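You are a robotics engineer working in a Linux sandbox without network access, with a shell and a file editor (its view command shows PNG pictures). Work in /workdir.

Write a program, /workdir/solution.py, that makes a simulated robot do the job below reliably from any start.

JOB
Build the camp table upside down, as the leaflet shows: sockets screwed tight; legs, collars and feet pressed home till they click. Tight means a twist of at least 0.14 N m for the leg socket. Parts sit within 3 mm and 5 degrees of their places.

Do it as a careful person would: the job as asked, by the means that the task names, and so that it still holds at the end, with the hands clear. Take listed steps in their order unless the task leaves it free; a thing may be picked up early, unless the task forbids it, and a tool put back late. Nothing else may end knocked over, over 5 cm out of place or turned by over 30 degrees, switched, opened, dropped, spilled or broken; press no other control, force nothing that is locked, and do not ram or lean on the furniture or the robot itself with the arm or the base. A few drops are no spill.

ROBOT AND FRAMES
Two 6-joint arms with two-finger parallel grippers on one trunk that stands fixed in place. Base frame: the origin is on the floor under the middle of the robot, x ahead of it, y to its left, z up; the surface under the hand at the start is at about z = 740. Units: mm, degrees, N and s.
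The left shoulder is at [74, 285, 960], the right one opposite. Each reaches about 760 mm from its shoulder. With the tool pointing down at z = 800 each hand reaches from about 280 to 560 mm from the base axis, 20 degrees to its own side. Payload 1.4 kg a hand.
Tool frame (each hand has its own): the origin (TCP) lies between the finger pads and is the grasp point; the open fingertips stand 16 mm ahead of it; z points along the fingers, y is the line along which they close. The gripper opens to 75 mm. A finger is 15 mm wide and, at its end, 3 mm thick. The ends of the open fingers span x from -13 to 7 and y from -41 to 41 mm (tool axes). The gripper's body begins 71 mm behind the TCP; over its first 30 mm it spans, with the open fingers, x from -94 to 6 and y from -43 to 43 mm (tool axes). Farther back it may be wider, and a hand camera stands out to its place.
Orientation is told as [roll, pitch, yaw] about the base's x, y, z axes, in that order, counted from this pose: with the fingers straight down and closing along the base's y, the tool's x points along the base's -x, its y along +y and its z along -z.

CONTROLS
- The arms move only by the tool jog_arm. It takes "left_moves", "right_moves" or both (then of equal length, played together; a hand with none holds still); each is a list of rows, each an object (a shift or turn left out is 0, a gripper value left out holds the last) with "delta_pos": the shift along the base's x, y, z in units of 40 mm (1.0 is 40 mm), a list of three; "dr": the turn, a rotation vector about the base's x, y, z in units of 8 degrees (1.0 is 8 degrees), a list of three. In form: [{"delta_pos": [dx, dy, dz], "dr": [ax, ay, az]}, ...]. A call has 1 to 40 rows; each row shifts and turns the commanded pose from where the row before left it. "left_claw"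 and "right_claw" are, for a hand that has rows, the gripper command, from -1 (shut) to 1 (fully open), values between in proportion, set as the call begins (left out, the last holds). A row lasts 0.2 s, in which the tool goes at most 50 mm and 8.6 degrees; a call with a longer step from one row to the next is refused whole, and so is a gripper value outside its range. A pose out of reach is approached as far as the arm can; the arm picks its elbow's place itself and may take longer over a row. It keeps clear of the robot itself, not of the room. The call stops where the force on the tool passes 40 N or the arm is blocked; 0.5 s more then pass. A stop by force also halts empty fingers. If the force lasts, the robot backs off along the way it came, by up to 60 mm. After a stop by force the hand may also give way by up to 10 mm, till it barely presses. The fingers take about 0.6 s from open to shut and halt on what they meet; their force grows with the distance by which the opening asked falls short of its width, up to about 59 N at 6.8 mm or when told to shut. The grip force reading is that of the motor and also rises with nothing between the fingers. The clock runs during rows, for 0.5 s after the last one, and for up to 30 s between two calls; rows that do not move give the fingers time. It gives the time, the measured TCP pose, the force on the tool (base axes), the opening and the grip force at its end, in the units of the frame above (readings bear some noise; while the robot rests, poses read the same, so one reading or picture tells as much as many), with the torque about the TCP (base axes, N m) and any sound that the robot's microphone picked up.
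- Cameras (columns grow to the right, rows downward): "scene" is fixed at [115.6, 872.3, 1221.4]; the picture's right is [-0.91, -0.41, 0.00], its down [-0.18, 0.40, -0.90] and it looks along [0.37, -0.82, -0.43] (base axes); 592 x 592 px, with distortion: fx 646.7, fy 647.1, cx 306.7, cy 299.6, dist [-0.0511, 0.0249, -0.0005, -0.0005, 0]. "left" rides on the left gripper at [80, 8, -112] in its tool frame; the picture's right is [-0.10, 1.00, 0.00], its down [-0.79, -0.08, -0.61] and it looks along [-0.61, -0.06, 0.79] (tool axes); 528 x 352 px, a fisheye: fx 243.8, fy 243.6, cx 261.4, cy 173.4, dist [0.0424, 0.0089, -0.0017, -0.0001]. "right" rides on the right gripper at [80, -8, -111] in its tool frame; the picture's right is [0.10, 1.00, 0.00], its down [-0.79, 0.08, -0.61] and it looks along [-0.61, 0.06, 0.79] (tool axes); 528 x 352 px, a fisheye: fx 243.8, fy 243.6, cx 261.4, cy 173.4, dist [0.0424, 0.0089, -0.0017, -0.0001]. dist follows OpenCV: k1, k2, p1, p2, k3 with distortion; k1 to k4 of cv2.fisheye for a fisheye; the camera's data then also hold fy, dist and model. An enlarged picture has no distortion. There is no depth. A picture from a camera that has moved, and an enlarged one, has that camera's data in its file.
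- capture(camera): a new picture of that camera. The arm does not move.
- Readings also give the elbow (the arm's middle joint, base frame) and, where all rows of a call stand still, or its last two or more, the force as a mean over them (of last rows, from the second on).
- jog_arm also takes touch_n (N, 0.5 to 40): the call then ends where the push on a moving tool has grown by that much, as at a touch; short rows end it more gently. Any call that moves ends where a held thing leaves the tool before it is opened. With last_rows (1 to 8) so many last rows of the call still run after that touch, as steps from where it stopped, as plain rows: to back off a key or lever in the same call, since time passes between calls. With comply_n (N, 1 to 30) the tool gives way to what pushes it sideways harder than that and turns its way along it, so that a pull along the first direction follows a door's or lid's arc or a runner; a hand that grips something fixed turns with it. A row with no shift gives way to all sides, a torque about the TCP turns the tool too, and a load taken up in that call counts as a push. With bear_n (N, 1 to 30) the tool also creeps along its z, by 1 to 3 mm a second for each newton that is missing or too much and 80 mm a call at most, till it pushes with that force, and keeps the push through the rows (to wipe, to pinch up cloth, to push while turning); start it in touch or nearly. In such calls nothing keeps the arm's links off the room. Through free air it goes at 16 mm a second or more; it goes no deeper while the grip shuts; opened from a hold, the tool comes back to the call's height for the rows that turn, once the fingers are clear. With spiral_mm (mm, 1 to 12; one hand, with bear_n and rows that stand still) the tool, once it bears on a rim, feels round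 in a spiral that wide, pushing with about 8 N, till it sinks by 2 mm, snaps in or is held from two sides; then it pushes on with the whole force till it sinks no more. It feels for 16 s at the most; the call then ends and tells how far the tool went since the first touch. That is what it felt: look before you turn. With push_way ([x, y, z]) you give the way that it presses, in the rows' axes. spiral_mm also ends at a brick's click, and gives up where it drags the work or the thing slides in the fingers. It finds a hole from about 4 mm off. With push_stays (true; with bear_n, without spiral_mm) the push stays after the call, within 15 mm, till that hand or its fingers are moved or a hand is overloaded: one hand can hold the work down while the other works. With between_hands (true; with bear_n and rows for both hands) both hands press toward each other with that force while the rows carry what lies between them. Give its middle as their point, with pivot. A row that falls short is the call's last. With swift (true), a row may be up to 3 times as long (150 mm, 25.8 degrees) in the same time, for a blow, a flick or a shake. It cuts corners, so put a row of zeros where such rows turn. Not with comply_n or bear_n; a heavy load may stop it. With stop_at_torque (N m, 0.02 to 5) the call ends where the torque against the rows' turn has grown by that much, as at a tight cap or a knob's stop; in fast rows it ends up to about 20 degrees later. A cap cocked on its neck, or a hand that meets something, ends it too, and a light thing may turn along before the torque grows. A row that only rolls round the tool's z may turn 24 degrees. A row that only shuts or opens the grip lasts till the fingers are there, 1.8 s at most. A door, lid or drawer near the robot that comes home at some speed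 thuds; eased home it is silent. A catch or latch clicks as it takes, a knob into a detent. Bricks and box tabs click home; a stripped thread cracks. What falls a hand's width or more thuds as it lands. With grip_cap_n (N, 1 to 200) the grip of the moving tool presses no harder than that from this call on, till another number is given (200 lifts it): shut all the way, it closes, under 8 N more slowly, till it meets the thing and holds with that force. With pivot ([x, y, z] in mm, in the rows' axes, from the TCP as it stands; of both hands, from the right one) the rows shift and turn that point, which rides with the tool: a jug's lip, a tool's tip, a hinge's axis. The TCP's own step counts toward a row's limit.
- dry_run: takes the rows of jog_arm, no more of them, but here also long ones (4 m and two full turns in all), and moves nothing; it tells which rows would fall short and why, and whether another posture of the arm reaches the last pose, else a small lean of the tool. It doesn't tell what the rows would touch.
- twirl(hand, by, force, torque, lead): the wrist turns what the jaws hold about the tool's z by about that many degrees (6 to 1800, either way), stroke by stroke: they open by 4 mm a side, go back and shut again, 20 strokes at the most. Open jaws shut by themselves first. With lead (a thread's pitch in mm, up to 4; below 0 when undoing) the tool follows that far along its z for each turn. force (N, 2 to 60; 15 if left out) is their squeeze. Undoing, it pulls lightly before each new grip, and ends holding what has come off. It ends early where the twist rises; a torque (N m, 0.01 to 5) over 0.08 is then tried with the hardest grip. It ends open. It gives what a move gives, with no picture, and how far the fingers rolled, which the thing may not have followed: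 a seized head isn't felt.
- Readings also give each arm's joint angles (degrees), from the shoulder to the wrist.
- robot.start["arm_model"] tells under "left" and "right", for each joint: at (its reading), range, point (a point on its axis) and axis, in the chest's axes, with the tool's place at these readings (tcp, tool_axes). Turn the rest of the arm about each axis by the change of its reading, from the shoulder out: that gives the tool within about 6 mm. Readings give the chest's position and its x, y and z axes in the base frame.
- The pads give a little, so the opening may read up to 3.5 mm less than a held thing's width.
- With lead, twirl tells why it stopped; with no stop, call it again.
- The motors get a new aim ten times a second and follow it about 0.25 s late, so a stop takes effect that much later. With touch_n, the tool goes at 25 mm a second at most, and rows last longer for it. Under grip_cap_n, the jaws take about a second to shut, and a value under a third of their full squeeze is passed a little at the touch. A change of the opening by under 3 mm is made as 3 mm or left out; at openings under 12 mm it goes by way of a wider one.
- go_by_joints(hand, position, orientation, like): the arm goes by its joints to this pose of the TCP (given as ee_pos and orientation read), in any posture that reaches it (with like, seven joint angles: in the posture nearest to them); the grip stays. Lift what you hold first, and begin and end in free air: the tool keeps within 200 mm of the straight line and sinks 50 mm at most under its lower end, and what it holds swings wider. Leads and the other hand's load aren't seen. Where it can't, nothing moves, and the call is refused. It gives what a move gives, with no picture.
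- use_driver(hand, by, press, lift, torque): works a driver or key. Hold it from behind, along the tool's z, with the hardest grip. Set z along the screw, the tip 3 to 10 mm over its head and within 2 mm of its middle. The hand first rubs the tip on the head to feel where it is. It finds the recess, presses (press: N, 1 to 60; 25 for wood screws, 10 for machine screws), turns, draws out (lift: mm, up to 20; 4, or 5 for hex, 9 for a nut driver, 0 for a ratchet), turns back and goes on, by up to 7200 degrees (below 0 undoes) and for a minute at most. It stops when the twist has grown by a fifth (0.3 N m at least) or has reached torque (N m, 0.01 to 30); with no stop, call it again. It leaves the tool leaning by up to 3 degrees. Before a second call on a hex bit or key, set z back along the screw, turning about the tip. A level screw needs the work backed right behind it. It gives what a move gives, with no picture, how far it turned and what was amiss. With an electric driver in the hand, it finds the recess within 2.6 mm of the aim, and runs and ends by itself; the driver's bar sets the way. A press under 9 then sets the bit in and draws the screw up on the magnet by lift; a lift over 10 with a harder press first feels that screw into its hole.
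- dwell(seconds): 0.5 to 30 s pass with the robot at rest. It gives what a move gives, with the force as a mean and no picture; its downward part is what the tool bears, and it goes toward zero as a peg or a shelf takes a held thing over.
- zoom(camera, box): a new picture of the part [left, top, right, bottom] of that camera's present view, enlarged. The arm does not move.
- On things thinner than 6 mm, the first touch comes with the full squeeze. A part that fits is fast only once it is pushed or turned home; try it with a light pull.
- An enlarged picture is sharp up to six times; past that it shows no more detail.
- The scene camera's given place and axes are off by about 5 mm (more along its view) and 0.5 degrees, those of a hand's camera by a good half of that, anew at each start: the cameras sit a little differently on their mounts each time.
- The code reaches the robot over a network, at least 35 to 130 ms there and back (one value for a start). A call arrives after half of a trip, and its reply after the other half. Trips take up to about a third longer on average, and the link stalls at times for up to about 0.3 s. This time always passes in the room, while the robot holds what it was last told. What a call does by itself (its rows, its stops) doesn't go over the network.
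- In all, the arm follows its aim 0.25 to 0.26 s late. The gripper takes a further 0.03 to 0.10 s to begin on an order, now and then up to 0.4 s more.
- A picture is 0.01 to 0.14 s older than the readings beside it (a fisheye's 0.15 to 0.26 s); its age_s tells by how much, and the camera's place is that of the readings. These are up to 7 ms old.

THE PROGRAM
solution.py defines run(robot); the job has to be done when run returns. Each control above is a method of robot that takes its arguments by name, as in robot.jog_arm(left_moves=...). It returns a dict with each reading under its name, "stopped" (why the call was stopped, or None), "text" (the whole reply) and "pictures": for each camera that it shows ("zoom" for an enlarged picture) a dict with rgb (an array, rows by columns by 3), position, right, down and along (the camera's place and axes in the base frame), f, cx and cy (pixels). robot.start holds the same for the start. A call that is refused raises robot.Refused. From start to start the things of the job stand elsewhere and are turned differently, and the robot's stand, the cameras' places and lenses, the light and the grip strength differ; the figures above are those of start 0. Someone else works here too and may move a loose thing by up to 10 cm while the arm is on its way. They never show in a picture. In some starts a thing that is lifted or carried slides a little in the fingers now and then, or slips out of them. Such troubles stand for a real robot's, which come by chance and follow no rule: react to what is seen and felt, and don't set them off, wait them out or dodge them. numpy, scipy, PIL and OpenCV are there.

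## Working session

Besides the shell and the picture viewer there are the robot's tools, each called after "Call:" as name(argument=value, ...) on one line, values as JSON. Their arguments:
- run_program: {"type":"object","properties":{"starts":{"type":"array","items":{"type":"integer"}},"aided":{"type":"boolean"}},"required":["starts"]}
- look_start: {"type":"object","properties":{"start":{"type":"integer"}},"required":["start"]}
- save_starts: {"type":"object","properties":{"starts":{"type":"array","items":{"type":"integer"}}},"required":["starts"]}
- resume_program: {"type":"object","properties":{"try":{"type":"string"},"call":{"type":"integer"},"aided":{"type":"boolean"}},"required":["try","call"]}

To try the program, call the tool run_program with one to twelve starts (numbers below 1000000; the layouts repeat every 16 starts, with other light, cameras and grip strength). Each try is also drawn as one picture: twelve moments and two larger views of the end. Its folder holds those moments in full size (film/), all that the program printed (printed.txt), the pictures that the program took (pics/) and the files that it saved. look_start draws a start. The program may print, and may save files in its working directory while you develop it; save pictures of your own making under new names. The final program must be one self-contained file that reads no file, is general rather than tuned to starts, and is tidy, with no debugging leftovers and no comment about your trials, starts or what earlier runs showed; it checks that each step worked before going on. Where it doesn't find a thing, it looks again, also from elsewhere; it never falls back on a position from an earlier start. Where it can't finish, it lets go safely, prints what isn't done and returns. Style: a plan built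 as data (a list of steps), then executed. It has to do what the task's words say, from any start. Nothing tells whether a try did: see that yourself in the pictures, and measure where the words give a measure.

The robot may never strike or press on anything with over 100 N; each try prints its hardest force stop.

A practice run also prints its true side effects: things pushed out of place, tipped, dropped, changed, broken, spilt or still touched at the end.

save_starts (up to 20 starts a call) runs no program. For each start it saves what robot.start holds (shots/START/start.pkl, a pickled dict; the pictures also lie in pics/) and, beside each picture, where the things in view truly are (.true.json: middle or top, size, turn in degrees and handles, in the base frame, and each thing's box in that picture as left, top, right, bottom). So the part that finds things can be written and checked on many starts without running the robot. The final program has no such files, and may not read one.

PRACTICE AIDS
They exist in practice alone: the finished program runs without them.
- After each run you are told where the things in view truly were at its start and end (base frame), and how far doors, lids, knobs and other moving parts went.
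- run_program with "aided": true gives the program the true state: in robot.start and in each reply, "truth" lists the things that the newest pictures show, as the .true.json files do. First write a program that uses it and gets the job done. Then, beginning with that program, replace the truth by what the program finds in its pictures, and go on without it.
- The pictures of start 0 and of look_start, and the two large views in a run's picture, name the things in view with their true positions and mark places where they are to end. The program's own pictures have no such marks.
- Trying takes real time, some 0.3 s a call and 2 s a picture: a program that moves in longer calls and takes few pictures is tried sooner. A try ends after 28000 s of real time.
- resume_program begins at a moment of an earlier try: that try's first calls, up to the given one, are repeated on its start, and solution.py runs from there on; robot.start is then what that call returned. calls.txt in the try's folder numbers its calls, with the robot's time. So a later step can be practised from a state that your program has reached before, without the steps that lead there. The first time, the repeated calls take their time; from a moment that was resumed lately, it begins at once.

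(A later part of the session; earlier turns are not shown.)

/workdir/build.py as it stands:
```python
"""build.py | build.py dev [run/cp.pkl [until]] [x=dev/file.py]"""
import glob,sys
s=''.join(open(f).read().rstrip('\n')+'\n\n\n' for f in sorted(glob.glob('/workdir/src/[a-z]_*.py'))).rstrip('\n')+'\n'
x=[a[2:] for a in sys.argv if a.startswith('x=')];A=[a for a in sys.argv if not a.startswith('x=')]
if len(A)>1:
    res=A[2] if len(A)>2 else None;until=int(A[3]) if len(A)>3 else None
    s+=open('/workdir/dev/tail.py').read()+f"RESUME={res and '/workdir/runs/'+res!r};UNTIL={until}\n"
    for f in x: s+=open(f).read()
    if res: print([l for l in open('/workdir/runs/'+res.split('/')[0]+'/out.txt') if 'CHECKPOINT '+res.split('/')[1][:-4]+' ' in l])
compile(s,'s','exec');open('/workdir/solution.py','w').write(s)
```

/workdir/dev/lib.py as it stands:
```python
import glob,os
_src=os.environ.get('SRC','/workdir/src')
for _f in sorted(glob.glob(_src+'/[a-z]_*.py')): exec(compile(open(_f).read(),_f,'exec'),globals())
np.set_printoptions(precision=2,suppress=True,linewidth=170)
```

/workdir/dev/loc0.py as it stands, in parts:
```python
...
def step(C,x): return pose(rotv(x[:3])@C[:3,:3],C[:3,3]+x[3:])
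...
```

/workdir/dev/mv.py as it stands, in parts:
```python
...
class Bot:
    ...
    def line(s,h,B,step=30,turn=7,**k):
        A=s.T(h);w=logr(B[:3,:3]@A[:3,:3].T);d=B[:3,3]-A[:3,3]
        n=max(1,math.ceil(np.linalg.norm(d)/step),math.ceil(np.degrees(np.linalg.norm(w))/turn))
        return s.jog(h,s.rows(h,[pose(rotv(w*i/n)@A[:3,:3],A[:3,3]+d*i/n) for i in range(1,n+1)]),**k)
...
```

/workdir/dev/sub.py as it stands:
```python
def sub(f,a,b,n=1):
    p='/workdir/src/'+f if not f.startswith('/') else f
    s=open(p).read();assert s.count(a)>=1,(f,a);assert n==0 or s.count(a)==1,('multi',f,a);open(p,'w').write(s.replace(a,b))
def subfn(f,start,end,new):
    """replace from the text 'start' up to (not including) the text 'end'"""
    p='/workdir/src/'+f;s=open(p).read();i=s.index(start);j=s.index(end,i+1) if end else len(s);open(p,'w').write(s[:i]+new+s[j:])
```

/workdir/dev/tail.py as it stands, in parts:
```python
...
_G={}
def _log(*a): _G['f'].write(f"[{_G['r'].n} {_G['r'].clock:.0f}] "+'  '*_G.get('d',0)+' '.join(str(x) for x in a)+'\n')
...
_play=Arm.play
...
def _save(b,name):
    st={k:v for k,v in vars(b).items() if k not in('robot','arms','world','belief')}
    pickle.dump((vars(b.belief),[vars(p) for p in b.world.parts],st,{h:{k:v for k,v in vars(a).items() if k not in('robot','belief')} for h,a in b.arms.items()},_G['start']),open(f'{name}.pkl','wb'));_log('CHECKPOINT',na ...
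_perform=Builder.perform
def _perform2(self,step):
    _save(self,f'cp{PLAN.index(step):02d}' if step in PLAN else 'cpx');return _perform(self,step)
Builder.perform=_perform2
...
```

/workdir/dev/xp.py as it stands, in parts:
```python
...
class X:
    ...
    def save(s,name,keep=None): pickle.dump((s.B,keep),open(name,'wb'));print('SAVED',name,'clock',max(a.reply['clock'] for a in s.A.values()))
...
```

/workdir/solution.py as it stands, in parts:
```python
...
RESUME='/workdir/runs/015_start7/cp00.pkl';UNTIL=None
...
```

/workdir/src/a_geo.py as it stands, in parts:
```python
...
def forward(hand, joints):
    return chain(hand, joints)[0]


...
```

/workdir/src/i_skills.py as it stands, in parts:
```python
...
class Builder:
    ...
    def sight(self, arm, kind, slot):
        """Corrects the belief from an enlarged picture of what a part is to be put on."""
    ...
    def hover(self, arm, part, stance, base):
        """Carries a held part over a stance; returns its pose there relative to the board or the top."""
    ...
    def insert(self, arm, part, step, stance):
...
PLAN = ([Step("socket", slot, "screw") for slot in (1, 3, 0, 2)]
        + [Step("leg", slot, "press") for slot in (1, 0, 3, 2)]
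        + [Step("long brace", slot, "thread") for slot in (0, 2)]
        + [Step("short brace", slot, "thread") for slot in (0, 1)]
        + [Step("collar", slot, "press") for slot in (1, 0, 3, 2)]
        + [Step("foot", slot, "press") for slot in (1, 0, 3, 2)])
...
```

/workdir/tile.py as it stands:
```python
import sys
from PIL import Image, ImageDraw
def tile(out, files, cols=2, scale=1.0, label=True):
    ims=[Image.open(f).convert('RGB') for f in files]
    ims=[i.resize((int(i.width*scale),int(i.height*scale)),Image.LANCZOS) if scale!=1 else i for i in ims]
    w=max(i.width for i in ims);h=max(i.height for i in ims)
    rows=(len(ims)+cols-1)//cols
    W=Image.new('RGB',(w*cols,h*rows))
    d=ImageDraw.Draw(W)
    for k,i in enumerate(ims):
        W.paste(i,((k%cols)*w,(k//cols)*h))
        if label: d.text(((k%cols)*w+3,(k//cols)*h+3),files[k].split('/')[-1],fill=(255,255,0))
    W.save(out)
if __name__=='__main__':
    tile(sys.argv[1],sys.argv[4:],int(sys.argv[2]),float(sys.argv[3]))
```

```bash
cd /workdir; W=200 dev/o 015_start6 174 215 all | grep -v -e ' = ' -e sight; echo; W=170 dev/o 015_start6 215 706 all | grep  -e '\. screw' | awk 'NR%2==1' | head -24;  W=170 dev/o 015_start6 215 706 all | grep  -e 'zoom' | cut -d' ' -f1,2,6,15-19 | awk 'NR%2==1' | tr '\n' ';'; echo; W=200 dev/o 015_start0 170 361 all | grep  -e '\. screw' -e lower | head -30
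```

```text
[174 255] fit socket [575.4 177.2 821.7] tilt 0.9 q0.80 n63 moved [-1.2 -0.1 -0. -0.3 -0.6 1.5]
[175 255] obs l zoom 0.00 tool/top moved [-0. 0. 0. -0. 0. -0.] top [ -0.4 488.5 44.9] board [ -0.3 488.8 47.4 749.2]
[180 260] . settle [574.9 181.7 807.1] lag [-0.2 0.1 0. -0.6 0.3 0.5] F [ 6. 1.5 -2.3] Mz 0.01 w 23.0
[182 262] lower [574.3 181.9 791.7] 3.83
[183 263] . lower [574.6 181.8 804. ] lag [ 0.2 0.5 0.3 -0.3 0.2 -6.7] F [-1.8 -0.5 0.7] Mz 0.0 w 23.0
[184 264] . lower [574. 180.9 799.9] lag [ 0.3 0.3 0.4 0.4 1.1 -7.6] F [ 3.7 0.9 -0.6] Mz 0.03 w 23.0
[185 265] . lower [574.2 180.9 795.5] lag [ 0.4 -0.2 0.2 0.3 1.1 -7.6] F [-2.3 0.1 -0.3] Mz -0.04 w 23.0
[186 266] . ease [573.7 180.2 795.9] lag [-0. -0.3 0.2 0.5 0.7 -0.4] F [-1.5 0.4 -1. ] Mz 0.05 w 23.0
[186 266] release left <socket left 1> [574.4 174.3 758.2] top
[187 267] . grip [574.4 180.1 795.9] lag [ 0.2 0.1 0.2 -0.2 0.8 -0.4] F [ 0.7 0.3 -0.5] Mz -0.03 w 38.0
[189 270] . grip [578.2 207. 828.9] lag [ 0.2 0.6 -0.1 -3.5 0.6 -9.5] F [ 0.6 -0.4 0.4] Mz 0.02 w 38.0
[190 274] . follow [567.1 162.3 834. ] lag [ 0.3 -0.5 -0. -0.4 -1.4 -3.7] F [ 7. -2.8 0.2] Mz 0.02 w 38.0
[192 275] obs l 0.77 tool/top moved [-0.1 -0.1 0.2 -1. -0.3 -0.2] top [ -0.5 489.6 44.9] board [ -0.3 488.9 47.1 749.1]
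[193 275] obs l zoom 0.80 tool/top moved [ 0.1 -0.2 -0.1 0.3 0. -0.6] top [ -0.2 490.3 44.6] board [ -0.3 489.1 46.9 749. ]
[196 279] . settle [574. 172.4 792.9] lag [-0.2 0.1 -0. 0.1 -0.9 3.3] F [ 5.7 -2.1 -1. ] Mz 0.02 w 38.0
[201 284] . grip [574.2 171.5 796.1] lag [-0.1 -0.2 0. -0.2 0. -0.9] F [-1.7 -0.5 0.6] Mz 0.05 w 24.1
[202 292] . screw [575.9 177.9 795.7] lag [-0.2 -0.5 -0.1 -0.4 -0.4 0.4] F [-2.3 0.5 0.1] Mz 0.02 w 24.1
[203 293] . grip [576.4 178. 795.9] lag [-0.1 -0.3 0.1 -0.9 -0.5 0.3] F [ 0.3 0. -0.2] Mz 0.06 w 38.2
[204 293] obs l 0.87 tool/top moved [ 0.2 -0.1 0.4 -0. 0.4 0.2] top [ -0.7 489.5 44.9] board [ -0.3 489.2 46.8 749. ]
[205 300] . screw [575.2 171. 800.7] lag [-0. 0.2 0.4 -0.8 0.1 -4.9] F [-1. 0.5 -0.1] Mz -0.02 w 38.2
[206 300] obs l 0.77 tool/top moved [-0.1 -0.2 0.3 -0.5 0.2 0.6] top [ -0.7 490.7 44.7] board [ -0.3 489.2 46.7 749. ]
[207 300] obs l zoom 0.77 tool/top moved [ 0. -0.1 -0. 0.3 -0.1 -0.5] top [ -0.6 491.2 44.6] board [ -0.3 489.3 46.5 748.9]
[208 301] . slide [577.3 171.3 800.3] lag [-0. 0. 0.1 -1.5 -0.4 -4.7] F [-7.4 2.8 -0.9] Mz 0.02 w 38.2
[211 304] . settle [576.2 170.1 795. ] lag [-0.1 -0. 0.1 -0.4 0.8 0.6] F [-7.7 3. 0.6] Mz -0.02 w 38.2
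[213 306] . settle [576.7 170.9 797.2] lag [ 0.1 0.1 -0. -0.9 0. -1.6] F [ 6.7 -1.1 -0.5] Mz -0.02 w 38.2
[214 307] . settle [574.1 172.7 793.8] lag [-0.1 -0.2 -0.1 1.7 -1.8 1.8] F [ 6.9 -2.7 0.1] Mz -0.01 w 38.2
[215 308] . grip [574.5 171.6 793.7] lag [ 0.1 0.1 0.1 -0.4 1.1 0.1] F [ 1.8 -0.2 -0.8] Mz -0.01 w 24.5

[216 315] . screw [579. 177.1 792.8] lag [-0.6 -0.2 -0.4 -1.8 -0.2 2.7] F [-2.7 0.5 -0.2] Mz 0.03 w 24.5
[230 337] . screw [580.4 176.9 795.3] lag [-0.3 -0.4 -0.3 0.5 -0.2 -0.3] F [-1. 0.3 -0.2] Mz 0.02 w 23.6
[244 358] . screw [580.7 176.2 793.8] lag [-0.2 0. -0.5 0.6 0.8 0.8] F [-4.4 1.8 0.6] Mz 0.0 w 22.7
[253 370] . screw [580. 170.7 794.6] lag [0. 0. 0. 0. 0. 0.] F [-3.3 1.3 -0.5] Mz -0.06 w 23.2 stopped in row 4 (left hand): the torque grew by the amount asked; the comm
[267 385] . screw [578.1 171.8 791.7] lag [-0.3 -0.5 -0.7 1.9 -0.6 2.3] F [-1.9 0.7 -1.2] Mz 0.0 w 24.1
[281 402] . screw [578.4 178.1 794.7] lag [ 0.6 -0.2 -0.8 1.5 0.4 -0.7] F [-3.2 -0.1 0. ] Mz 0.07 w 24.1
[295 418] . screw [577.1 171.4 792.1] lag [0. 0. 0. 0. 0. 0.] F [-1.3 0.3 0.2] Mz -0.06 w 24.5 stopped in row 3 (left hand): the torque grew by the amount asked; the comm
[309 432] . screw [576.8 173.7 788.6] lag [-0. -0.4 -0.3 0.3 0.5 4.9] F [ 1.2 0.3 -1.5] Mz 0.06 w 25.6
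[323 451] . screw [577.1 180.2 792.6] lag [-0.1 -0.2 -0.5 1.7 -0.8 0.9] F [-1.4 0.2 -0.6] Mz 0.06 w 23.6
[332 463] . screw [575.7 174. 793.6] lag [0. 0. 0. 0. 0. 0.] F [-4.8 1.9 0.1] Mz -0.06 w 22.5 stopped in row 4 (left hand): the torque grew by the amount asked; the comma
[346 478] . screw [574.8 173.5 794.7] lag [-0.2 0.1 -0.9 0.7 -0. -1.8] F [-1.2 0.4 -0.3] Mz 0.0 w 22.9
[358 496] . screw [577.4 179.9 793.5] lag [-0.3 -0. -0.3 -0.4 0.7 -0.7] F [-1.5 -0.1 0.1] Mz 0.04 w 23.8
[372 513] . screw [574.8 175.9 790.6] lag [0. 0. 0. 0. 0. 0.] F [-4.2 1.3 0.2] Mz -0.05 w 24.5 stopped in row 4 (left hand): the torque grew by the amount asked; the comm
[386 527] . screw [573.8 176.9 790.1] lag [-0.2 -0.3 -0.3 1.3 -0.8 2.2] F [ 1.4 -0.1 0. ] Mz 0.02 w 24.7
[400 539] . screw [575.8 175.7 794.1] lag [0. 0. 0. 0. 0. 0.] F [-3.1 1. -0.8] Mz -0.02 w 23.6 stopped in row 3 (left hand): the torque grew by the amount asked; the comm
[412 552] . screw [574.9 175.4 792.1] lag [-0.1 0.4 -0.7 0.3 -0.9 0.3] F [ 1.2 -1. -1.4] Mz 0.08 w 23.8
[426 569] . screw [571.6 175.3 791.1] lag [ 0.1 -2.3 -3.1 5.8 6.5 1.2] F [-2.4 -1.9 0.1] Mz 0.53 w 23.0 heard: thud
[440 590] . screw [584.5 198.1 792. ] lag [ 2.5 0.9 -1.4 -7.1 -16. 0.5] F [6.4 0.1 0.2] Mz 0.05 w 0.0
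[450 608] . screw [582.9 179.1 792.5] lag [ 0.4 0.4 -0.5 -1.8 0.3 -0.3] F [-1.6 0.5 0. ] Mz 0.02 w 0.0
[464 630] . screw [579.6 188.2 797.5] lag [-0.1 -0.7 -0.1 -2.5 -0.2 -5.5] F [ 0.7 -0.5 0.6] Mz 0.03 w 0.0
[473 649] . screw [576.4 189. 792.2] lag [-0. 1. -0.3 0.1 0.3 -0. ] F [ 4.7 -0.7 -0.9] Mz 0.0 w 0.0
[487 672] . screw [578. 187.4 795.6] lag [-0.1 -0.2 -0.3 -1.2 2.5 -3.5] F [ 2. -0.4 0.3] Mz 0.02 w 0.0
[501 694] . screw [577.1 189.9 792.7] lag [-0.1 0.5 0.3 -0.3 0.4 -0.6] F [0.3 0. 0.3] Mz -0.01 w 0.0
[515 716] . screw [575.1 190.9 792.4] lag [-0.4 0.5 -0.1 1.4 -0.5 -0.3] F [-1.4 0.6 0.2] Mz 0.01 w 0.0
[221 323] 0.81 -0.3] top [ -1.3 493.1;[249 365] 0.82 top [ -1.6 493.4 45.;[272 388] 0.80 -0.2] top [ -1.2 492.4;[300 421] 0.84 -0.4] top [ -1. 492.;[328 458] 0.84 -0.8] top [ -0.9 490.8;[351 481] 0.81 top [ -0.7 490.8 48.3];[377 516] 0.83 ] top [ -0.7 490.4;[405 542] 0.79 top [ -0.9 490.3 48.3];[431 575] 0.00 0.] top [ -0.8 490.7;[455 616] 0.00 -0.] top [ -1.8 488.3;[478 656] 0.00 -0.] top [ -3.1 485.;[506 700] 0.00 -0.] top [ -3.4 484.;[529 741] 0.00 -0.] top [ -3.7 483.9;[557 785] 0.00 top [ -3.7 483.7 63.2];[585 829] 0.00 top [ -3.9 483.5 64.;[611 871] 0.00 -0.] top [ -3.9 483.8;[635 911] 0.00 -0.] top [ -3.7 483.6;[658 953] 0.00 -0.] top [ -3.8 483.7;[683 994] 0.00 -0.] top [ -3.6 483.8;
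[176 234] lower [516.9 194.6 794.5] 4.80
[177 234] . lower [517.3 194.3 809.2] lag [ 0.1 0.7 0. -0.4 0.3 -3.7] F [ 1.1 0. -0.1] Mz 0.04 w 23.1
[178 235] . lower [516.8 193.8 803.3] lag [ 0.3 0.5 0.1 0.2 0.8 -5.9] F [-0.3 0. 1.8] Mz 0.0 w 23.1
[179 236] . lower [517. 194.9 803. ] lag [ 0.2 0.4 -0.1 -0.1 -0.3 -9.6] F [-3.1 -1.3 2.1] Mz 0.0 w 23.1
[180 237] . lower [516.3 193.6 797.1] lag [ 0.5 0.4 0.1 0.7 1. -7.3] F [0.8 0.2 2.2] Mz 0.01 w 23.1
[196 255] . screw [516.7 190.4 798.7] lag [0. 0. 0. 0. 0. 0.] F [-0.9 0.9 0.4] Mz -0.04 w 24.1 stopped in row 3 (left hand): the torque grew by the amount asked; the commanded pose is now the measured
[199 258] . screw [515.3 190.7 795.2] lag [ 0. -0.2 0.4 1.5 -0.1 2.8] F [0.8 0.6 0. ] Mz 0.04 w 38.3
[207 266] . screw [516.4 191.4 799.4] lag [ 0.3 -0. -0.6 0.6 0.2 -1.5] F [ 1.2 0.6 -0.3] Mz -0.01 w 24.1
[210 269] . screw [517. 190.4 796.8] lag [ 0.1 -0.5 1. -0.2 0.2 1.1] F [ 0.6 -0.2 0.4] Mz -0.02 w 38.0
[216 279] . screw [520.3 193.4 798.9] lag [-0. -0.5 -1.2 -3.3 -2.2 -1. ] F [ 5.3 -2.7 0.8] Mz 0.02 w 24.1
[219 286] . screw [516.9 189.8 797.5] lag [-0.3 -0.3 0.7 2.6 2.2 -0. ] F [ 4.3 -1. -0.7] Mz 0.0 w 38.0
[230 298] . screw [518.7 197.6 796.1] lag [0. 0. 0. 0. 0. 0.] F [0.5 0.1 0.4] Mz 0.0 w 24.1 stopped in row 13 (left hand): the torque grew by the amount asked; the commanded pose is now the measured o
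[233 302] . screw [515.9 197.7 794. ] lag [-0.1 -0.6 0.2 1.4 -0.3 3. ] F [ 1.5 -0.7 0.6] Mz 0.03 w 38.0
[244 312] . screw [515.4 200.1 794.7] lag [ 0.2 -0.3 -0.4 1.5 -0.3 2.2] F [-2.3 1.4 -0.1] Mz 0.04 w 24.1
[247 314] . screw [516.7 199.2 797.6] lag [ 0. -0.3 0.6 -0.7 0.2 -0.7] F [1.6 0. 0.5] Mz -0.01 w 38.0
[255 328] . screw [516.1 200.3 796. ] lag [0. 0. 0. 0. 0. 0.] F [-2.8 0.6 0.1] Mz -0.04 w 22.8 stopped in row 25 (left hand): the torque grew by the amount asked; the commanded pose is now the measure
[258 334] . screw [512.9 199.2 793.2] lag [-0. -0.3 0.2 2.7 0.8 3.2] F [ 1. -0.1 -0.9] Mz -0.04 w 38.0
[269 344] . screw [513.5 204.5 792.8] lag [ 0.2 -0.6 -0.3 2.4 -0.9 3.5] F [-1.5 0.3 -2.6] Mz 0.0 w 22.8
[272 347] . screw [514.5 202.8 797.4] lag [ 0.1 -0. 0.6 -0.5 0.4 -1.1] F [-0.2 0.9 -1.1] Mz 0.01 w 38.0
[283 365] . screw [513. 205.4 792.8] lag [ 0.1 -0.2 -0.5 0.9 -1.2 3.4] F [ 1.3 -0.2 -0.8] Mz 0.02 w 23.8
[286 372] . screw [511.4 202.3 794.1] lag [-0.3 -1. 0.8 1.3 3.1 1.6] F [ 2.3 -0.6 0.1] Mz -0.05 w 37.6
[297 387] . screw [508.9 208.6 796.3] lag [ 0.8 -0.1 0.3 4.1 0.7 -0.6] F [-1. 0.3 2.2] Mz 0.03 w 22.4
[300 394] . screw [509.2 211.9 789.3] lag [ 0.4 -0.8 0.3 -0.6 -1.7 5.8] F [ 4.6 -0.8 -1. ] Mz -0.07 w 37.6
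[311 409] . screw [508.3 210.5 796. ] lag [ 0.4 -0.8 -0.5 0.6 1.9 -0.9] F [ 0.8 -0.6 1.9] Mz 0.03 w 23.8
[314 416] . screw [507.2 214.4 792.5] lag [-0.1 -1.3 0.5 0.1 -1.3 2. ] F [ 2.2 -0.2 -0.3] Mz -0.02 w 37.6
[322 426] . screw [507.1 215.8 795.6] lag [0. 0. 0. 0. 0. 0.] F [-0.2 1.1 0.2] Mz -0.06 w 24.1 stopped in row 18 (left hand): the torque grew by the amount asked; the commanded pose is now the measure
[325 431] . screw [505.4 214.3 792. ] lag [-0.2 -0.2 0.1 1.3 1. 2.1] F [0.6 0.2 0.6] Mz 0.0 w 38.0
[332 439] . screw [506.9 218.8 794.2] lag [ 0.2 -0.1 -0.4 -0.5 -1.1 -0.1] F [-0.9 -0.3 0.3] Mz 0.03 w 24.1
[335 442] . screw [506.2 217.8 792.7] lag [ 0.1 -0.4 0.4 1. -0. 1.3] F [-0.9 0. 0.2] Mz -0.04 w 38.0
[344 452] . screw [506.9 220.2 794.8] lag [0. 0. 0. 0. 0. 0.] F [0.9 0.2 0.9] Mz -0.07 w 23.4 stopped in row 12 (left hand): the torque grew by the amount asked; the commanded pose is now the measured
```

```bash
cd /workdir; W=250 dev/o 015_start6 228 282 all | grep -v -e ' = ' -e sight -e settle -e slide | sed -e 's/board.*//' -e 's/the commanded.*//'; ls runs/015_start6/dbg | sed -n '95,112p' | tr '\n' ' '; python tile.py pics/t.png 4 0.65 runs/015_start6/dbg/{0175,0193,0221,0249,0258,0272,0405,0431}_obs.jpg
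```

```text
[229 330] . grip [578.8 170.1 796.2] lag [ 0.1 0.1 -0.1 -0.1 0.2 -0.7] F [-1. 0. 0.1] Mz 0.06 w 23.6
[230 337] . screw [580.4 176.9 795.3] lag [-0.3 -0.4 -0.3 0.5 -0.2 -0.3] F [-1. 0.3 -0.2] Mz 0.02 w 23.6
[231 338] . grip [579.7 177.3 794. ] lag [ 0.1 -0.5 -0.4 1.2 -0.6 1.1] F [1.3 0.1 0.4] Mz 0.01 w 37.4
[232 338] obs l 0.88 tool/top moved [ 0. -0.2 0.2 0.3 0.8 0.5] top [ -1.8 492.2 45.1] 
[233 345] . screw [581.5 170.4 797.2] lag [ 0. -0.5 0.3 -1.9 -0.7 -2.6] F [ 5.8 -1.4 -1.3] Mz 0.03 w 37.4
[234 345] obs l 0.78 tool/top moved [-0.1 -0.4 -0.1 1.2 -1.7 1. ] top [ -1.5 493.1 46.1] 
[235 345] obs l zoom 0.00 tool/top moved [ 0. 0. -0. -0. 0. -0.] top [ -1.5 493.1 46.1] 
[243 352] . grip [579.6 170.9 795.2] lag [-0. 0.1 -0.1 -0.6 -0.1 -0.2] F [ 0.6 -0.9 0.6] Mz 0.01 w 22.7
[244 358] . screw [580.7 176.2 793.8] lag [-0.2 0. -0.5 0.6 0.8 0.8] F [-4.4 1.8 0.6] Mz 0.0 w 22.7
[245 360] . grip [581.2 176.4 795.2] lag [-0.2 0. -0.3 0.1 0.6 -0.6] F [-1.5 0.4 0.4] Mz -0.01 w 37.6
[246 360] obs l 0.89 tool/top moved [ 0. -0.2 0.3 0.6 1.8 0.2] top [ -2. 492. 45.1] 
[247 365] . screw [579.8 170. 794.1] lag [ 0.1 0.2 0.3 -0. -0.8 0. ] F [-7.5 2.2 -1. ] Mz -0.02 w 37.6
[248 365] obs l 0.80 tool/top moved [-0.1 -0.2 -0. 0.1 -0.6 0.3] top [ -1.8 492.9 45.2] 
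[249 365] obs l zoom 0.82 tool/top moved [-0. -0.1 -0.1 0.3 -0.3 -0.3] top [ -1.6 493.4 45. ] 
[252 369] . grip [580.4 170. 794.8] lag [-0. 0.1 0. -0.4 -0.3 -0.3] F [ 0.2 -0.5 -0.5] Mz -0.05 w 23.4
[253 370] . screw [580. 170.7 794.6] lag [0. 0. 0. 0. 0. 0.] F [-3.3 1.3 -0.5] Mz -0.06 w 23.2 stopped in row 4 (left hand): the torque grew by the amount asked; 
[254 372] . grip [580.2 170.5 796. ] lag [ 0.1 0.1 -0.2 -0.2 0.1 -1.4] F [-1.5 0.2 -0.8] Mz 0.0 w 38.3
[255 372] obs l 0.79 tool/top moved [ 0. 0.1 -0. -0.4 -0.2 -0.2] top [ -1.6 493.5 45.3] 
[256 373] . screw [582.7 169.3 797. ] lag [ 0.4 0.5 0.3 -2.3 0.7 -2.9] F [-0.6 0.4 0.3] Mz 0.0 w 38.3
[257 373] obs l 0.75 tool/top moved [-0. -0. 0.1 0.2 -0.2 0. ] top [ -1.7 493.3 45.5] 
[258 373] obs l zoom 0.83 tool/top moved [ 0. -0. -0. 0.1 -0.5 -0.2] top [ -1.5 493.6 46. ] 
[266 381] . grip [579.5 171.2 791.6] lag [ 0.1 0.2 -0. -1.7 -0.1 -2.6] F [-0.9 0.5 -0.4] Mz -0.04 w 24.1
[267 385] . screw [578.1 171.8 791.7] lag [-0.3 -0.5 -0.7 1.9 -0.6 2.3] F [-1.9 0.7 -1.2] Mz 0.0 w 24.1
[268 386] . grip [579.8 171.3 792.4] lag [-0.3 -0.2 -0.3 0.2 -0.1 1.6] F [ 1.2 -0.4 0.7] Mz 0.03 w 38.2
[269 386] obs l 0.81 tool/top moved [-0. 0.1 -0.2 1.6 -0.7 -0.2] top [ -1.3 492.3 46.4] 
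[270 388] . screw [580.3 170.3 801.2] lag [ 0.6 0.7 0.5 -1.7 1.2 -7. ] F [-0.2 0.7 0. ] Mz 0.01 w 38.2
[271 388] obs l 0.77 tool/top moved [ 0. -0. -0. 0.4 -0.2 0.1] top [ -1.3 492.1 46.6] 
[272 388] obs l zoom 0.80 tool/top moved [ 0.1 -0.1 0. 0.1 -0.4 -0.2] top [ -1.2 492.4 47.1] 
[280 396] . grip [579.1 171.1 795.6] lag [ 0. 0.2 -0. 0.1 -0.5 0.5] F [-1.5 1. -0.1] Mz -0.01 w 24.1
[281 402] . screw [578.4 178.1 794.7] lag [ 0.6 -0.2 -0.8 1.5 0.4 -0.7] F [-3.2 -0.1 0. ] Mz 0.07 w 24.1
[282 404] . grip [578.5 178.2 793.7] lag [ 0.5 -0.3 -0.8 1.4 0.3 0.3] F [-2.7 -0.2 0.1] Mz 0.02 w 38.2
0391_obs.jpg 0405_obs.jpg 0417_obs.jpg 0428_obs.jpg 0430_obs.jpg 0431_obs.jpg 0442_obs.jpg 0444_obs.jpg 0445_obs.jpg 0452_obs.jpg 0454_obs.jpg 0455_obs.jpg 0466_obs.jpg 0468_obs.jpg 0469_obs.jpg 0475_obs.jpg 0477_obs.jpg 0478_obs.jpg 
```

View /workdir/pics/t.png

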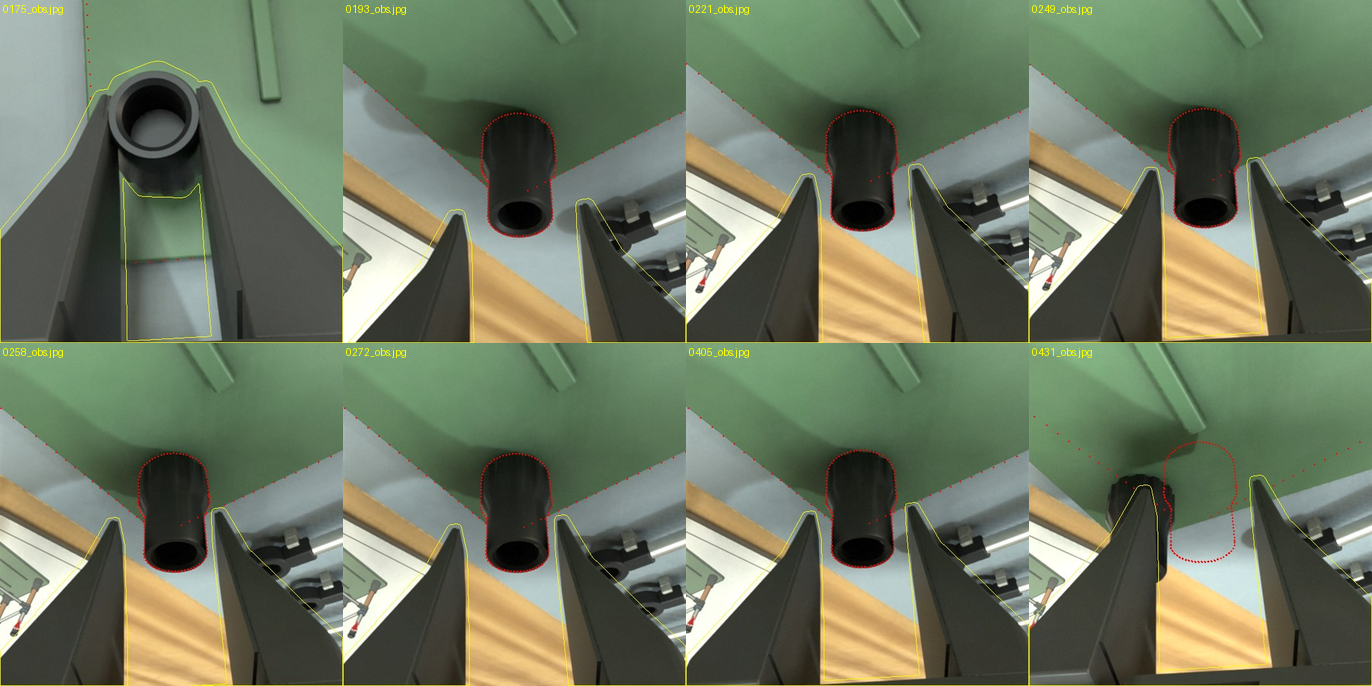

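```bash
cd /workdir; cat > dev/x1.py <<'EOF'
def _truth(b):
    for t in _G['r'].truth or []:
        if t['name'] in('leg socket',) and t['centre'][1]>-100: _log('   TRUTH',t['name'],t['centre'],t.get('yaw'),t.get('tilt'))
def _ins(self,arm,part,step,stance):
    place=self.hover(arm,part,stance,'top');self.sight(arm,step.kind,step.slot);travel=12
    _save(self,'ckA')
    q0=arm.joints;arm.aim=arm.reading;rec=[];c=np.zeros(6);amp=np.array([.07,.07,.07,.15,.15,.15])
    for s in [1]*10+[-1]*20+[1]*20+[-1]*10:
        c=c+s*amp;_play(arm,[forward(arm.hand,q0+c)],rest=0);rec.append(np.r_[c,arm.joints-q0,arm.reply['left_force'],arm.reply['left_moment']])
    c0=c.copy()
    for s in [3,-3,-3,3,6,-6,-6,6,1,-1,-1,1]:
        c=c+s*amp*2;_play(arm,[forward(arm.hand,q0+c)],rest=0);rec.append(np.r_[c,arm.joints-q0,arm.reply['left_force'],arm.reply['left_moment']])
        _play(arm,[],rest=2);rec.append(np.r_[c,arm.joints-q0,arm.reply['left_force'],arm.reply['left_moment']])
    np.save('hyst.npy',rec);_log(q0)
    raise SystemError
Builder.insert=_ins
EOF
python build.py dev 015_start7/cp00.pkl x=dev/x1.py; python - <<'EOF'
import json,glob
for s in range(16):
    j=json.load(open(f'/workdir/shots/{s}/pics/'+sorted(__import__('os').listdir(f'/workdir/shots/{s}/pics'))[-3].replace('.true','').replace('.png','.json')));print(s,j.get('position'),j.get('f'))
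EOF
```

```text
['[61 88]   CHECKPOINT cp00 pics 42 cpu 38\n']
0 [115.6, 872.3, 1221.4] 646.7
1 [146.9, 243.2, 1868.4] 483.8
2 [129.7, 826.0, 1244.7] 669.3
3 [173.2, 731.0, 1504.6] 588.2
4 [-11.7, 777.1, 1411.5] 483.2
5 [232.8, 907.5, 1534.6] 569.0
6 [-30.1, 310.8, 2150.5] 750.6
7 [229.4, 802.3, 1291.0] 556.5
8 [-88.7, 993.2, 1695.0] 713.9
9 [-46.8, 1167.4, 1602.0] 764.3
10 [158.2, 58.5, 1875.1] 524.7
11 [168.7, 96.8, 1885.9] 498.1
12 [139.4, 860.6, 1723.7] 743.0
13 [-85.9, 288.4, 2139.2] 743.6
14 [-47.7, 368.1, 2160.4] 755.8
15 [221.6, 928.0, 1219.5] 685.1
```

Call:
resume_program(try="runs/015_start7", call=61, aided=true)

```text
start 7: the program ran to its end; ended at 191 s after 106 calls; force stops 0; side effects: ct socket is still touched; picture: runs/017_start7/film.png
truly, at the start (base frame, mm): long brace middle [535.0, 335.0, 763.0], turned 0.0 degrees; short brace middle [535.0, 219.0, 763.0], turned 0.0 degrees; long brace middle [535.0, 277.0, 763.0], turned 0.0 degrees; short brace middle [535.0, 161.0, 763.0], turned 0.0 degrees; leg socket middle [565.0, -507.0, 754.0], turned 122.0 degrees; table leg middle [650.0, -262.0, 831.0], turned -90.0 degrees; lock collar middle [492.0, -247.0, 757.0], turned 143.0 degrees; rubber foot middle [542.0, -251.0, 762.0], turned -130.0 degrees; leg socket middle [341.0, -123.0, 760.0], turned -165.0 degrees; table leg middle [650.0, -319.0, 831.0], turned -90.0 degrees; lock collar middle [378.0, -238.0, 757.0], turned -111.0 degrees; rubber foot middle [617.0, -314.0, 762.0], turned 3.0 degrees; leg socket middle [356.0, -310.0, 754.0], turned 74.0 degrees; table leg middle [650.0, -376.0, 831.0], turned -90.0 degrees; lock collar middle [486.0, -398.0, 757.0], turned -3.0 degrees; rubber foot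 middle [565.0, -376.0, 762.0], turned -90.0 degrees
truly, at the end (base frame, mm): long brace middle [535.0, 335.0, 763.0], turned 0.0 degrees; short brace middle [535.0, 219.0, 763.0], turned 0.0 degrees; long brace middle [535.0, 277.0, 763.0], turned 0.0 degrees; short brace middle [535.0, 161.0, 763.0], turned 0.0 degrees; leg socket middle [565.0, -507.0, 754.0], turned 122.0 degrees; table leg middle [650.0, -262.0, 831.0], turned -90.0 degrees; lock collar middle [492.0, -247.0, 757.0], turned 143.0 degrees; rubber foot middle [542.0, -251.0, 762.0], turned -130.0 degrees; leg socket middle [621.0, 80.0, 801.0], turned -136.0 degrees; table leg middle [650.0, -319.0, 831.0], turned -90.0 degrees; lock collar middle [378.0, -238.0, 757.0], turned -111.0 degrees; rubber foot middle [617.0, -314.0, 762.0], turned 3.0 degrees; leg socket middle [356.0, -310.0, 754.0], turned 74.0 degrees; table leg middle [650.0, -376.0, 831.0], turned -90.0 degrees; lock collar middle [486.0, -398.0, 757.0], turned -3.0 degrees; rubber foot middle [565.0, -376.0, 762.0], turned -90.0 degrees
```

```bash
cd /workdir; tail -5 runs/017_start7/out.txt; python - <<'EOF'
import numpy as np
try:
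    import matplotlib;print('mpl')
except Exception as e: print(e)
import cv2
r=np.load('/workdir/runs/017_start7/hyst.npy');W=np.full((600,1200,3),255,np.uint8)
for j in range(6):
    s=(130 if j<3 else 60);o=np.array([200+400*(j%3),150+300*(j//3)]);P=(np.c_[r[:,j],-r[:,6+j]]*s+o).astype(np.int32)
    cv2.line(W,tuple(o-[140,-140]),tuple(o+[140,-140]),(200,200,200));cv2.polylines(W,[P[:60]],False,(0,0,255));[cv2.circle(W,tuple(p),2,(0,0,255),-1) for p in P[:60]];[cv2.circle(W,tuple(p),3,(255,0,0),1) for p in P[60:]]
cv2.imwrite('/workdir/pics/t.png',W)
np.set_printoptions(precision=2,suppress=True,linewidth=200);print((r[60:,:6]-r[60:,6:12])[:16])
EOF
```

```text
  File "solution.py", line 1961, in _ins
    raise SystemError
SystemError

[106 191] END pics 5 cpu 4
No module named 'matplotlib'
[[-0.04 -0.44  0.22  0.26  0.6   0.32]
 [ 0.02 -0.37  0.14  0.36  0.74  0.37]
 [-0.15 -0.9   0.19 -0.2   0.27 -0.1 ]
 [-0.15 -0.82  0.11 -0.11  0.28 -0.1 ]
 [-0.07 -1.15  0.19 -0.22  0.07  0.09]
 [-0.11 -1.05  0.08 -0.09 -0.05  0.05]
 [ 0.29 -0.51  0.34  0.14  0.67  0.24]
 [ 0.19 -0.51  0.19  0.19  0.63  0.32]
 [ 0.13  0.09 -0.02  0.8   0.64  0.28]
 [ 0.14  0.02  0.14  0.62  0.64  0.29]
 [-0.23 -0.77 -0.16  0.01  0.39 -0.08]
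 [-0.23 -0.9   0.03 -0.13  0.18 -0.08]
 [-0.11 -1.09  0.16 -0.11  0.05 -0.05]
 [-0.16 -1.13  0.1   0.09 -0.07 -0.09]
 [ 0.17 -0.21  0.1   0.69  0.58  0.2 ]
 [ 0.15 -0.27  0.24  0.51  0.57  0.19]]
```

View /workdir/pics/t.png

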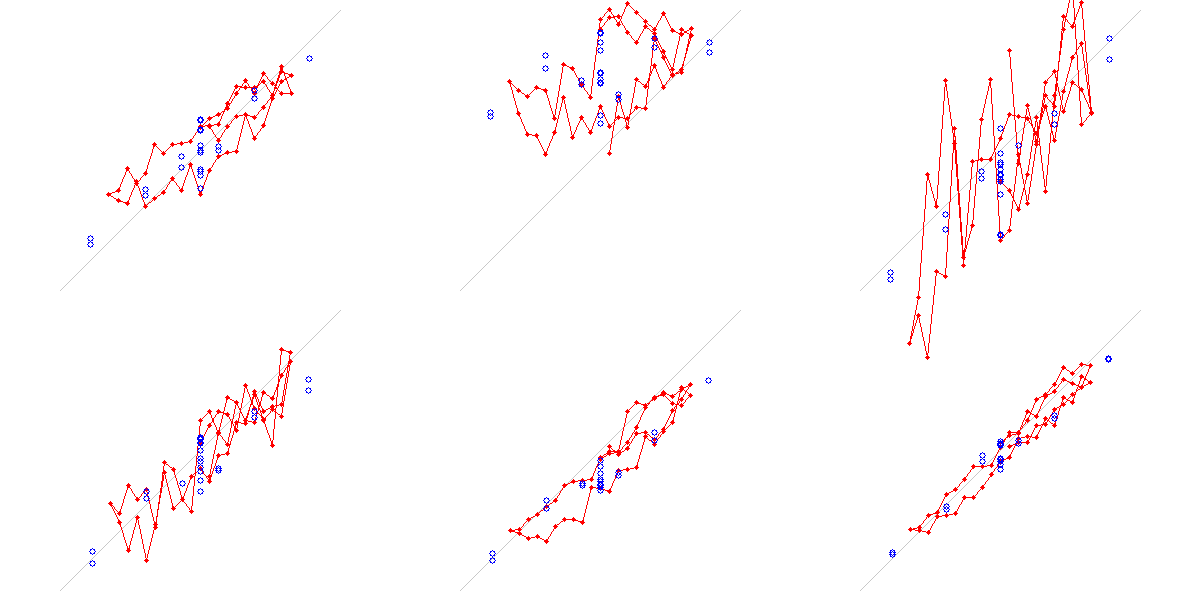

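```bash
cd /workdir; grep CHECK runs/017_start7/out.txt; sed -n '1,3p;17,20p;78,81p' runs/017_start7/calls.txt; wc -l runs/017_start7/calls.txt; cat > dev/x1.py <<'EOF'
def _exp(self,steps):
    arm=self.arms['left'];q0=arm.joints;arm.aim=arm.reading;rec=[];c=np.zeros(6);amp=np.array([.07,.07,.07,.15,.15,.15])
    for s in [1]*10+[-1]*20+[1]*20+[-1]*10+[0]*6:
        c=c+s*amp;_play(arm,[forward(arm.hand,q0+c)],rest=0);r=arm.reply
        rec.append(np.r_[c+q0,arm.joints,np.delete(r['left_joint angles'],2),r['left_ee_pos'],r['left_orientation']])
    np.save('hyst.npy',rec);_log(r['text'])
Builder.build=_exp
EOF
python build.py dev 017_start7/ckA.pkl x=dev/x1.py
```

```text
[0 0]   CHECKPOINT cp00 pics 0 cpu 1
[22 120]         CHECKPOINT ckA pics 5 cpu 4
1 0.8 s capture
2 0.9 s capture
3 4.3 s jog_arm
17 30.0 s capture
18 30.2 s zoom
19 34.6 s jog_arm
20 34.7 s capture
78 115.3 s jog_arm
79 119.5 s jog_arm
80 120.2 s jog_arm
81 120.3 s capture
167 runs/017_start7/calls.txt
['[22 120]         CHECKPOINT ckA pics 5 cpu 4\n']
```

Call:
resume_program(try="runs/017_start7", call=83)

```text
start 7: the program ran to its end; ended at 121 s after 0 calls; force stops 0; side effects: ct socket is still touched; picture: runs/018_start7/film.png
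truly, at the start (base frame, mm): long brace middle [535.0, 335.0, 763.0], turned 0.0 degrees; short brace middle [535.0, 219.0, 763.0], turned 0.0 degrees; long brace middle [535.0, 277.0, 763.0], turned 0.0 degrees; short brace middle [535.0, 161.0, 763.0], turned 0.0 degrees; leg socket middle [565.0, -507.0, 754.0], turned 122.0 degrees; table leg middle [650.0, -262.0, 831.0], turned -90.0 degrees; lock collar middle [492.0, -247.0, 757.0], turned 143.0 degrees; rubber foot middle [542.0, -251.0, 762.0], turned -130.0 degrees; leg socket middle [341.0, -123.0, 760.0], turned -165.0 degrees; table leg middle [650.0, -319.0, 831.0], turned -90.0 degrees; lock collar middle [378.0, -238.0, 757.0], turned -111.0 degrees; rubber foot middle [617.0, -314.0, 762.0], turned 3.0 degrees; leg socket middle [356.0, -310.0, 754.0], turned 74.0 degrees; table leg middle [650.0, -376.0, 831.0], turned -90.0 degrees; lock collar middle [486.0, -398.0, 757.0], turned -3.0 degrees; rubber foot middle [565.0, -376.0, 762.0], turned -90.0 degrees
truly, at the end (base frame, mm): long brace middle [535.0, 335.0, 763.0], turned 0.0 degrees; short brace middle [535.0, 219.0, 763.0], turned 0.0 degrees; long brace middle [535.0, 277.0, 763.0], turned 0.0 degrees; short brace middle [535.0, 161.0, 763.0], turned 0.0 degrees; leg socket middle [565.0, -507.0, 754.0], turned 122.0 degrees; table leg middle [650.0, -262.0, 831.0], turned -90.0 degrees; lock collar middle [492.0, -247.0, 757.0], turned 143.0 degrees; rubber foot middle [542.0, -251.0, 762.0], turned -130.0 degrees; leg socket middle [620.0, 81.0, 804.0], turned -136.0 degrees; table leg middle [650.0, -319.0, 831.0], turned -90.0 degrees; lock collar middle [378.0, -238.0, 757.0], turned -111.0 degrees; rubber foot middle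 [617.0, -314.0, 762.0], turned 3.0 degrees; leg socket middle [356.0, -310.0, 754.0], turned 74.0 degrees; table leg middle [650.0, -376.0, 831.0], turned -90.0 degrees; lock collar middle [486.0, -398.0, 757.0], turned -3.0 degrees; rubber foot middle [565.0, -376.0, 762.0], turned -90.0 degrees
```

```bash
cd /workdir; tail -22 runs/018_start7/out.txt; cat > dev/t10.py <<'EOF'
from lib import *
r=np.load('/workdir/runs/018_start7/hyst.npy');c,q,jr,p,o=r[:,:6],r[:,6:12],r[:,12:18],r[:,18:21],r[:,21:]
print((q-jr).mean(0),(q-jr).std(0));F=forward('left',jr);print('pos',(F[:,:3,3]-p).mean(0),(F[:,:3,3]-p).std(0))
print(np.c_[jr,o,p][-8:])
W=np.full((600,1200,3),255,np.uint8)
for j in range(6):
    s=(130 if j<3 else 60);o=np.array([200+400*(j%3),150+300*(j//3)]);P=(np.c_[c[:,j]-c[-1,j],-(jr[:,j]-jr[:,j].mean())]*s+o).astype(np.int32)
    cv2.line(W,tuple(o-[140,-140]),tuple(o+[140,-140]),(200,200,200));cv2.polylines(W,[P],False,(0,0,255));[cv2.circle(W,tuple(p),2,(0,0,255),-1) for p in P]
cv2.imwrite('/workdir/pics/t.png',W)
EOF
cd dev; python t10.py
```

```text
[0 0] CRASH Traceback (most recent call last):
  File "solution.py", line 1939, in run
    k=int(RESUME[-6:-4])
ValueError: invalid literal for int() with base 10: 'kA'

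[0 0] END pics 0 cpu 1Traceback (most recent call last):
  File "/workdir/dev/t10.py", line 2, in <module>
    r=np.load('/workdir/runs/018_start7/hyst.npy');c,q,jr,p,o=r[:,:6],r[:,6:12],r[:,12:18],r[:,18:21],r[:,21:]
    fid = stack.enter_context(open(os.fspath(file), "rb"))
                              ~~~~^^^^^^^^^^^^^^^^^^^^^^^
FileNotFoundError: [Errno 2] No such file or directory: '/workdir/runs/018_start7/hyst.npy'
```

View /workdir/pics/t.png

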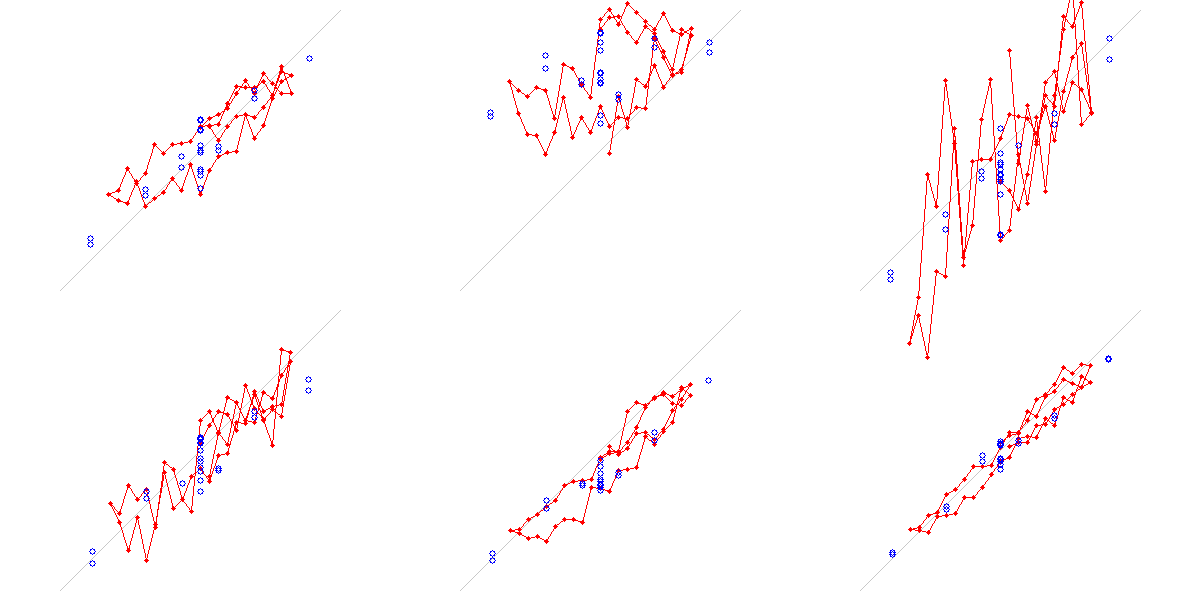

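```bash
cd /workdir; python - <<'EOF'
import sys;sys.path.insert(0,'dev')
from sub import *
T='/workdir/dev/tail.py'
sub(T,"k=int(RESUME[-6:-4])","k=int(RESUME[-6:-4]) if RESUME[-6:-4].isdigit() else st.get('k_',0);r.n=st.get('n_',0)")
sub(T,"    pickle.dump((vars","    st['n_']=_G['r'].n;st['k_']=_G.get('k',0)\n    pickle.dump((vars")
sub(T,"    _save(self,f'cp{PLAN.index(step):02d}' if step in PLAN else 'cpx');return _perform(self,step)",
"""    _G['k']=k=PLAN.index(step)
    if not os.path.exists(f'cp{k:02d}.pkl'): _save(self,f'cp{k:02d}')
    return _perform(self,step)""")
EOF
python build.py dev 017_start7/ckA.pkl x=dev/x1.py; sed -i 's/018_start7/019_start7/' dev/t10.py
```

```text
['[22 120]         CHECKPOINT ckA pics 5 cpu 4\n']
```

Call:
resume_program(try="runs/017_start7", call=83)

```text
start 7: the program ran to its end; ended at 174 s after 66 calls; force stops 0; side effects: ct socket is still touched; picture: runs/019_start7/film.png
truly, at the start (base frame, mm): long brace middle [535.0, 335.0, 763.0], turned 0.0 degrees; short brace middle [535.0, 219.0, 763.0], turned 0.0 degrees; long brace middle [535.0, 277.0, 763.0], turned 0.0 degrees; short brace middle [535.0, 161.0, 763.0], turned 0.0 degrees; leg socket middle [565.0, -507.0, 754.0], turned 122.0 degrees; table leg middle [650.0, -262.0, 831.0], turned -90.0 degrees; lock collar middle [492.0, -247.0, 757.0], turned 143.0 degrees; rubber foot middle [542.0, -251.0, 762.0], turned -130.0 degrees; leg socket middle [341.0, -123.0, 760.0], turned -165.0 degrees; table leg middle [650.0, -319.0, 831.0], turned -90.0 degrees; lock collar middle [378.0, -238.0, 757.0], turned -111.0 degrees; rubber foot middle [617.0, -314.0, 762.0], turned 3.0 degrees; leg socket middle [356.0, -310.0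, 754.0], turned 74.0 degrees; table leg middle [650.0, -376.0, 831.0], turned -90.0 degrees; lock collar middle [486.0, -398.0, 757.0], turned -3.0 degrees; rubber foot middle [565.0, -376.0, 762.0], turned -90.0 degrees
truly, at the end (base frame, mm): long brace middle [535.0, 335.0, 763.0], turned 0.0 degrees; short brace middle [535.0, 219.0, 763.0], turned 0.0 degrees; long brace middle [535.0, 277.0, 763.0], turned 0.0 degrees; short brace middle [535.0, 161.0, 763.0], turned 0.0 degrees; leg socket middle [565.0, -507.0, 754.0], turned 122.0 degrees; table leg middle [650.0, -262.0, 831.0], turned -90.0 degrees; lock collar middle [492.0, -247.0, 757.0], turned 143.0 degrees; rubber foot middle [542.0, -251.0, 762.0], turned -130.0 degrees; leg socket middle [618.0, 78.0, 798.0], turned -136.0 degrees; table leg middle [650.0, -319.0, 831.0], turned -90.0 degrees; lock collar middle [378.0, -238.0, 757.0], turned -111.0 degrees; rubber foot middle [617.0, -314.0, 762.0], turned 3.0 degrees; leg socket middle [356.0, -310.0, 754.0], turned 74.0 degrees; table leg middle [650.0, -376.0, 831.0], turned -90.0 degrees; lock collar middle [486.0, -398.0, 757.0], turned -3.0 degrees; rubber foot middle [565.0, -376.0, 762.0], turned -90.0 degrees
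```

```bash
cd /workdir; tail -22 runs/019_start7/out.txt | head -9; cd dev; python t10.py
```

```text
left_orientation: [1.1, -35.1, -23.7]
left_force: [0.2, -1.5, 0.5]
left_mean force: [0.44, -0.41, -0.13]
left_moment: [0.04, 0.06, 0.05]
left_grip_width: 22.8
left_finger_force: 49.7
left_joint angles: [20.9, 60.9, 0.0, 57.2, 26.8, 89.5, -2.3]
left_elbow: [293.9, 210.1, 1088.1]
right_ee_pos: [290.6, -252.1, 1047.2]
[ 0.   -0.    0.01 -0.01  0.    0.  ] [0.03 0.05 0.11 0.08 0.05 0.04]
pos [0.01 0.02 0.  ] [0.25 0.32 0.33]
[[ 20.9  60.8  57.4  26.7  89.6  -2.2   1.1 -35.1 -23.6 617.5  86.9 804. ]
 [ 20.9  60.8  57.2  26.7  89.5  -2.3   1.1 -35.2 -23.7 618.5  87.  804.5]
 [ 20.9  60.9  57.2  26.8  89.5  -2.3   1.1 -35.1 -23.7 618.1  86.9 803.9]
 [ 20.9  60.9  57.2  26.8  89.5  -2.3   1.1 -35.1 -23.7 618.1  86.9 803.9]
 [ 20.9  60.9  57.2  26.8  89.5  -2.3   1.1 -35.1 -23.7 618.1  86.9 803.9]
 [ 20.9  60.9  57.2  26.8  89.5  -2.3   1.1 -35.1 -23.7 618.2  86.9 804. ]
 [ 20.9  60.9  57.2  26.8  89.5  -2.3   1.1 -35.1 -23.7 618.2  87.  804. ]
 [ 20.9  60.9  57.2  26.8  89.5  -2.3   1.1 -35.1 -23.7 618.2  87.  804. ]]
```

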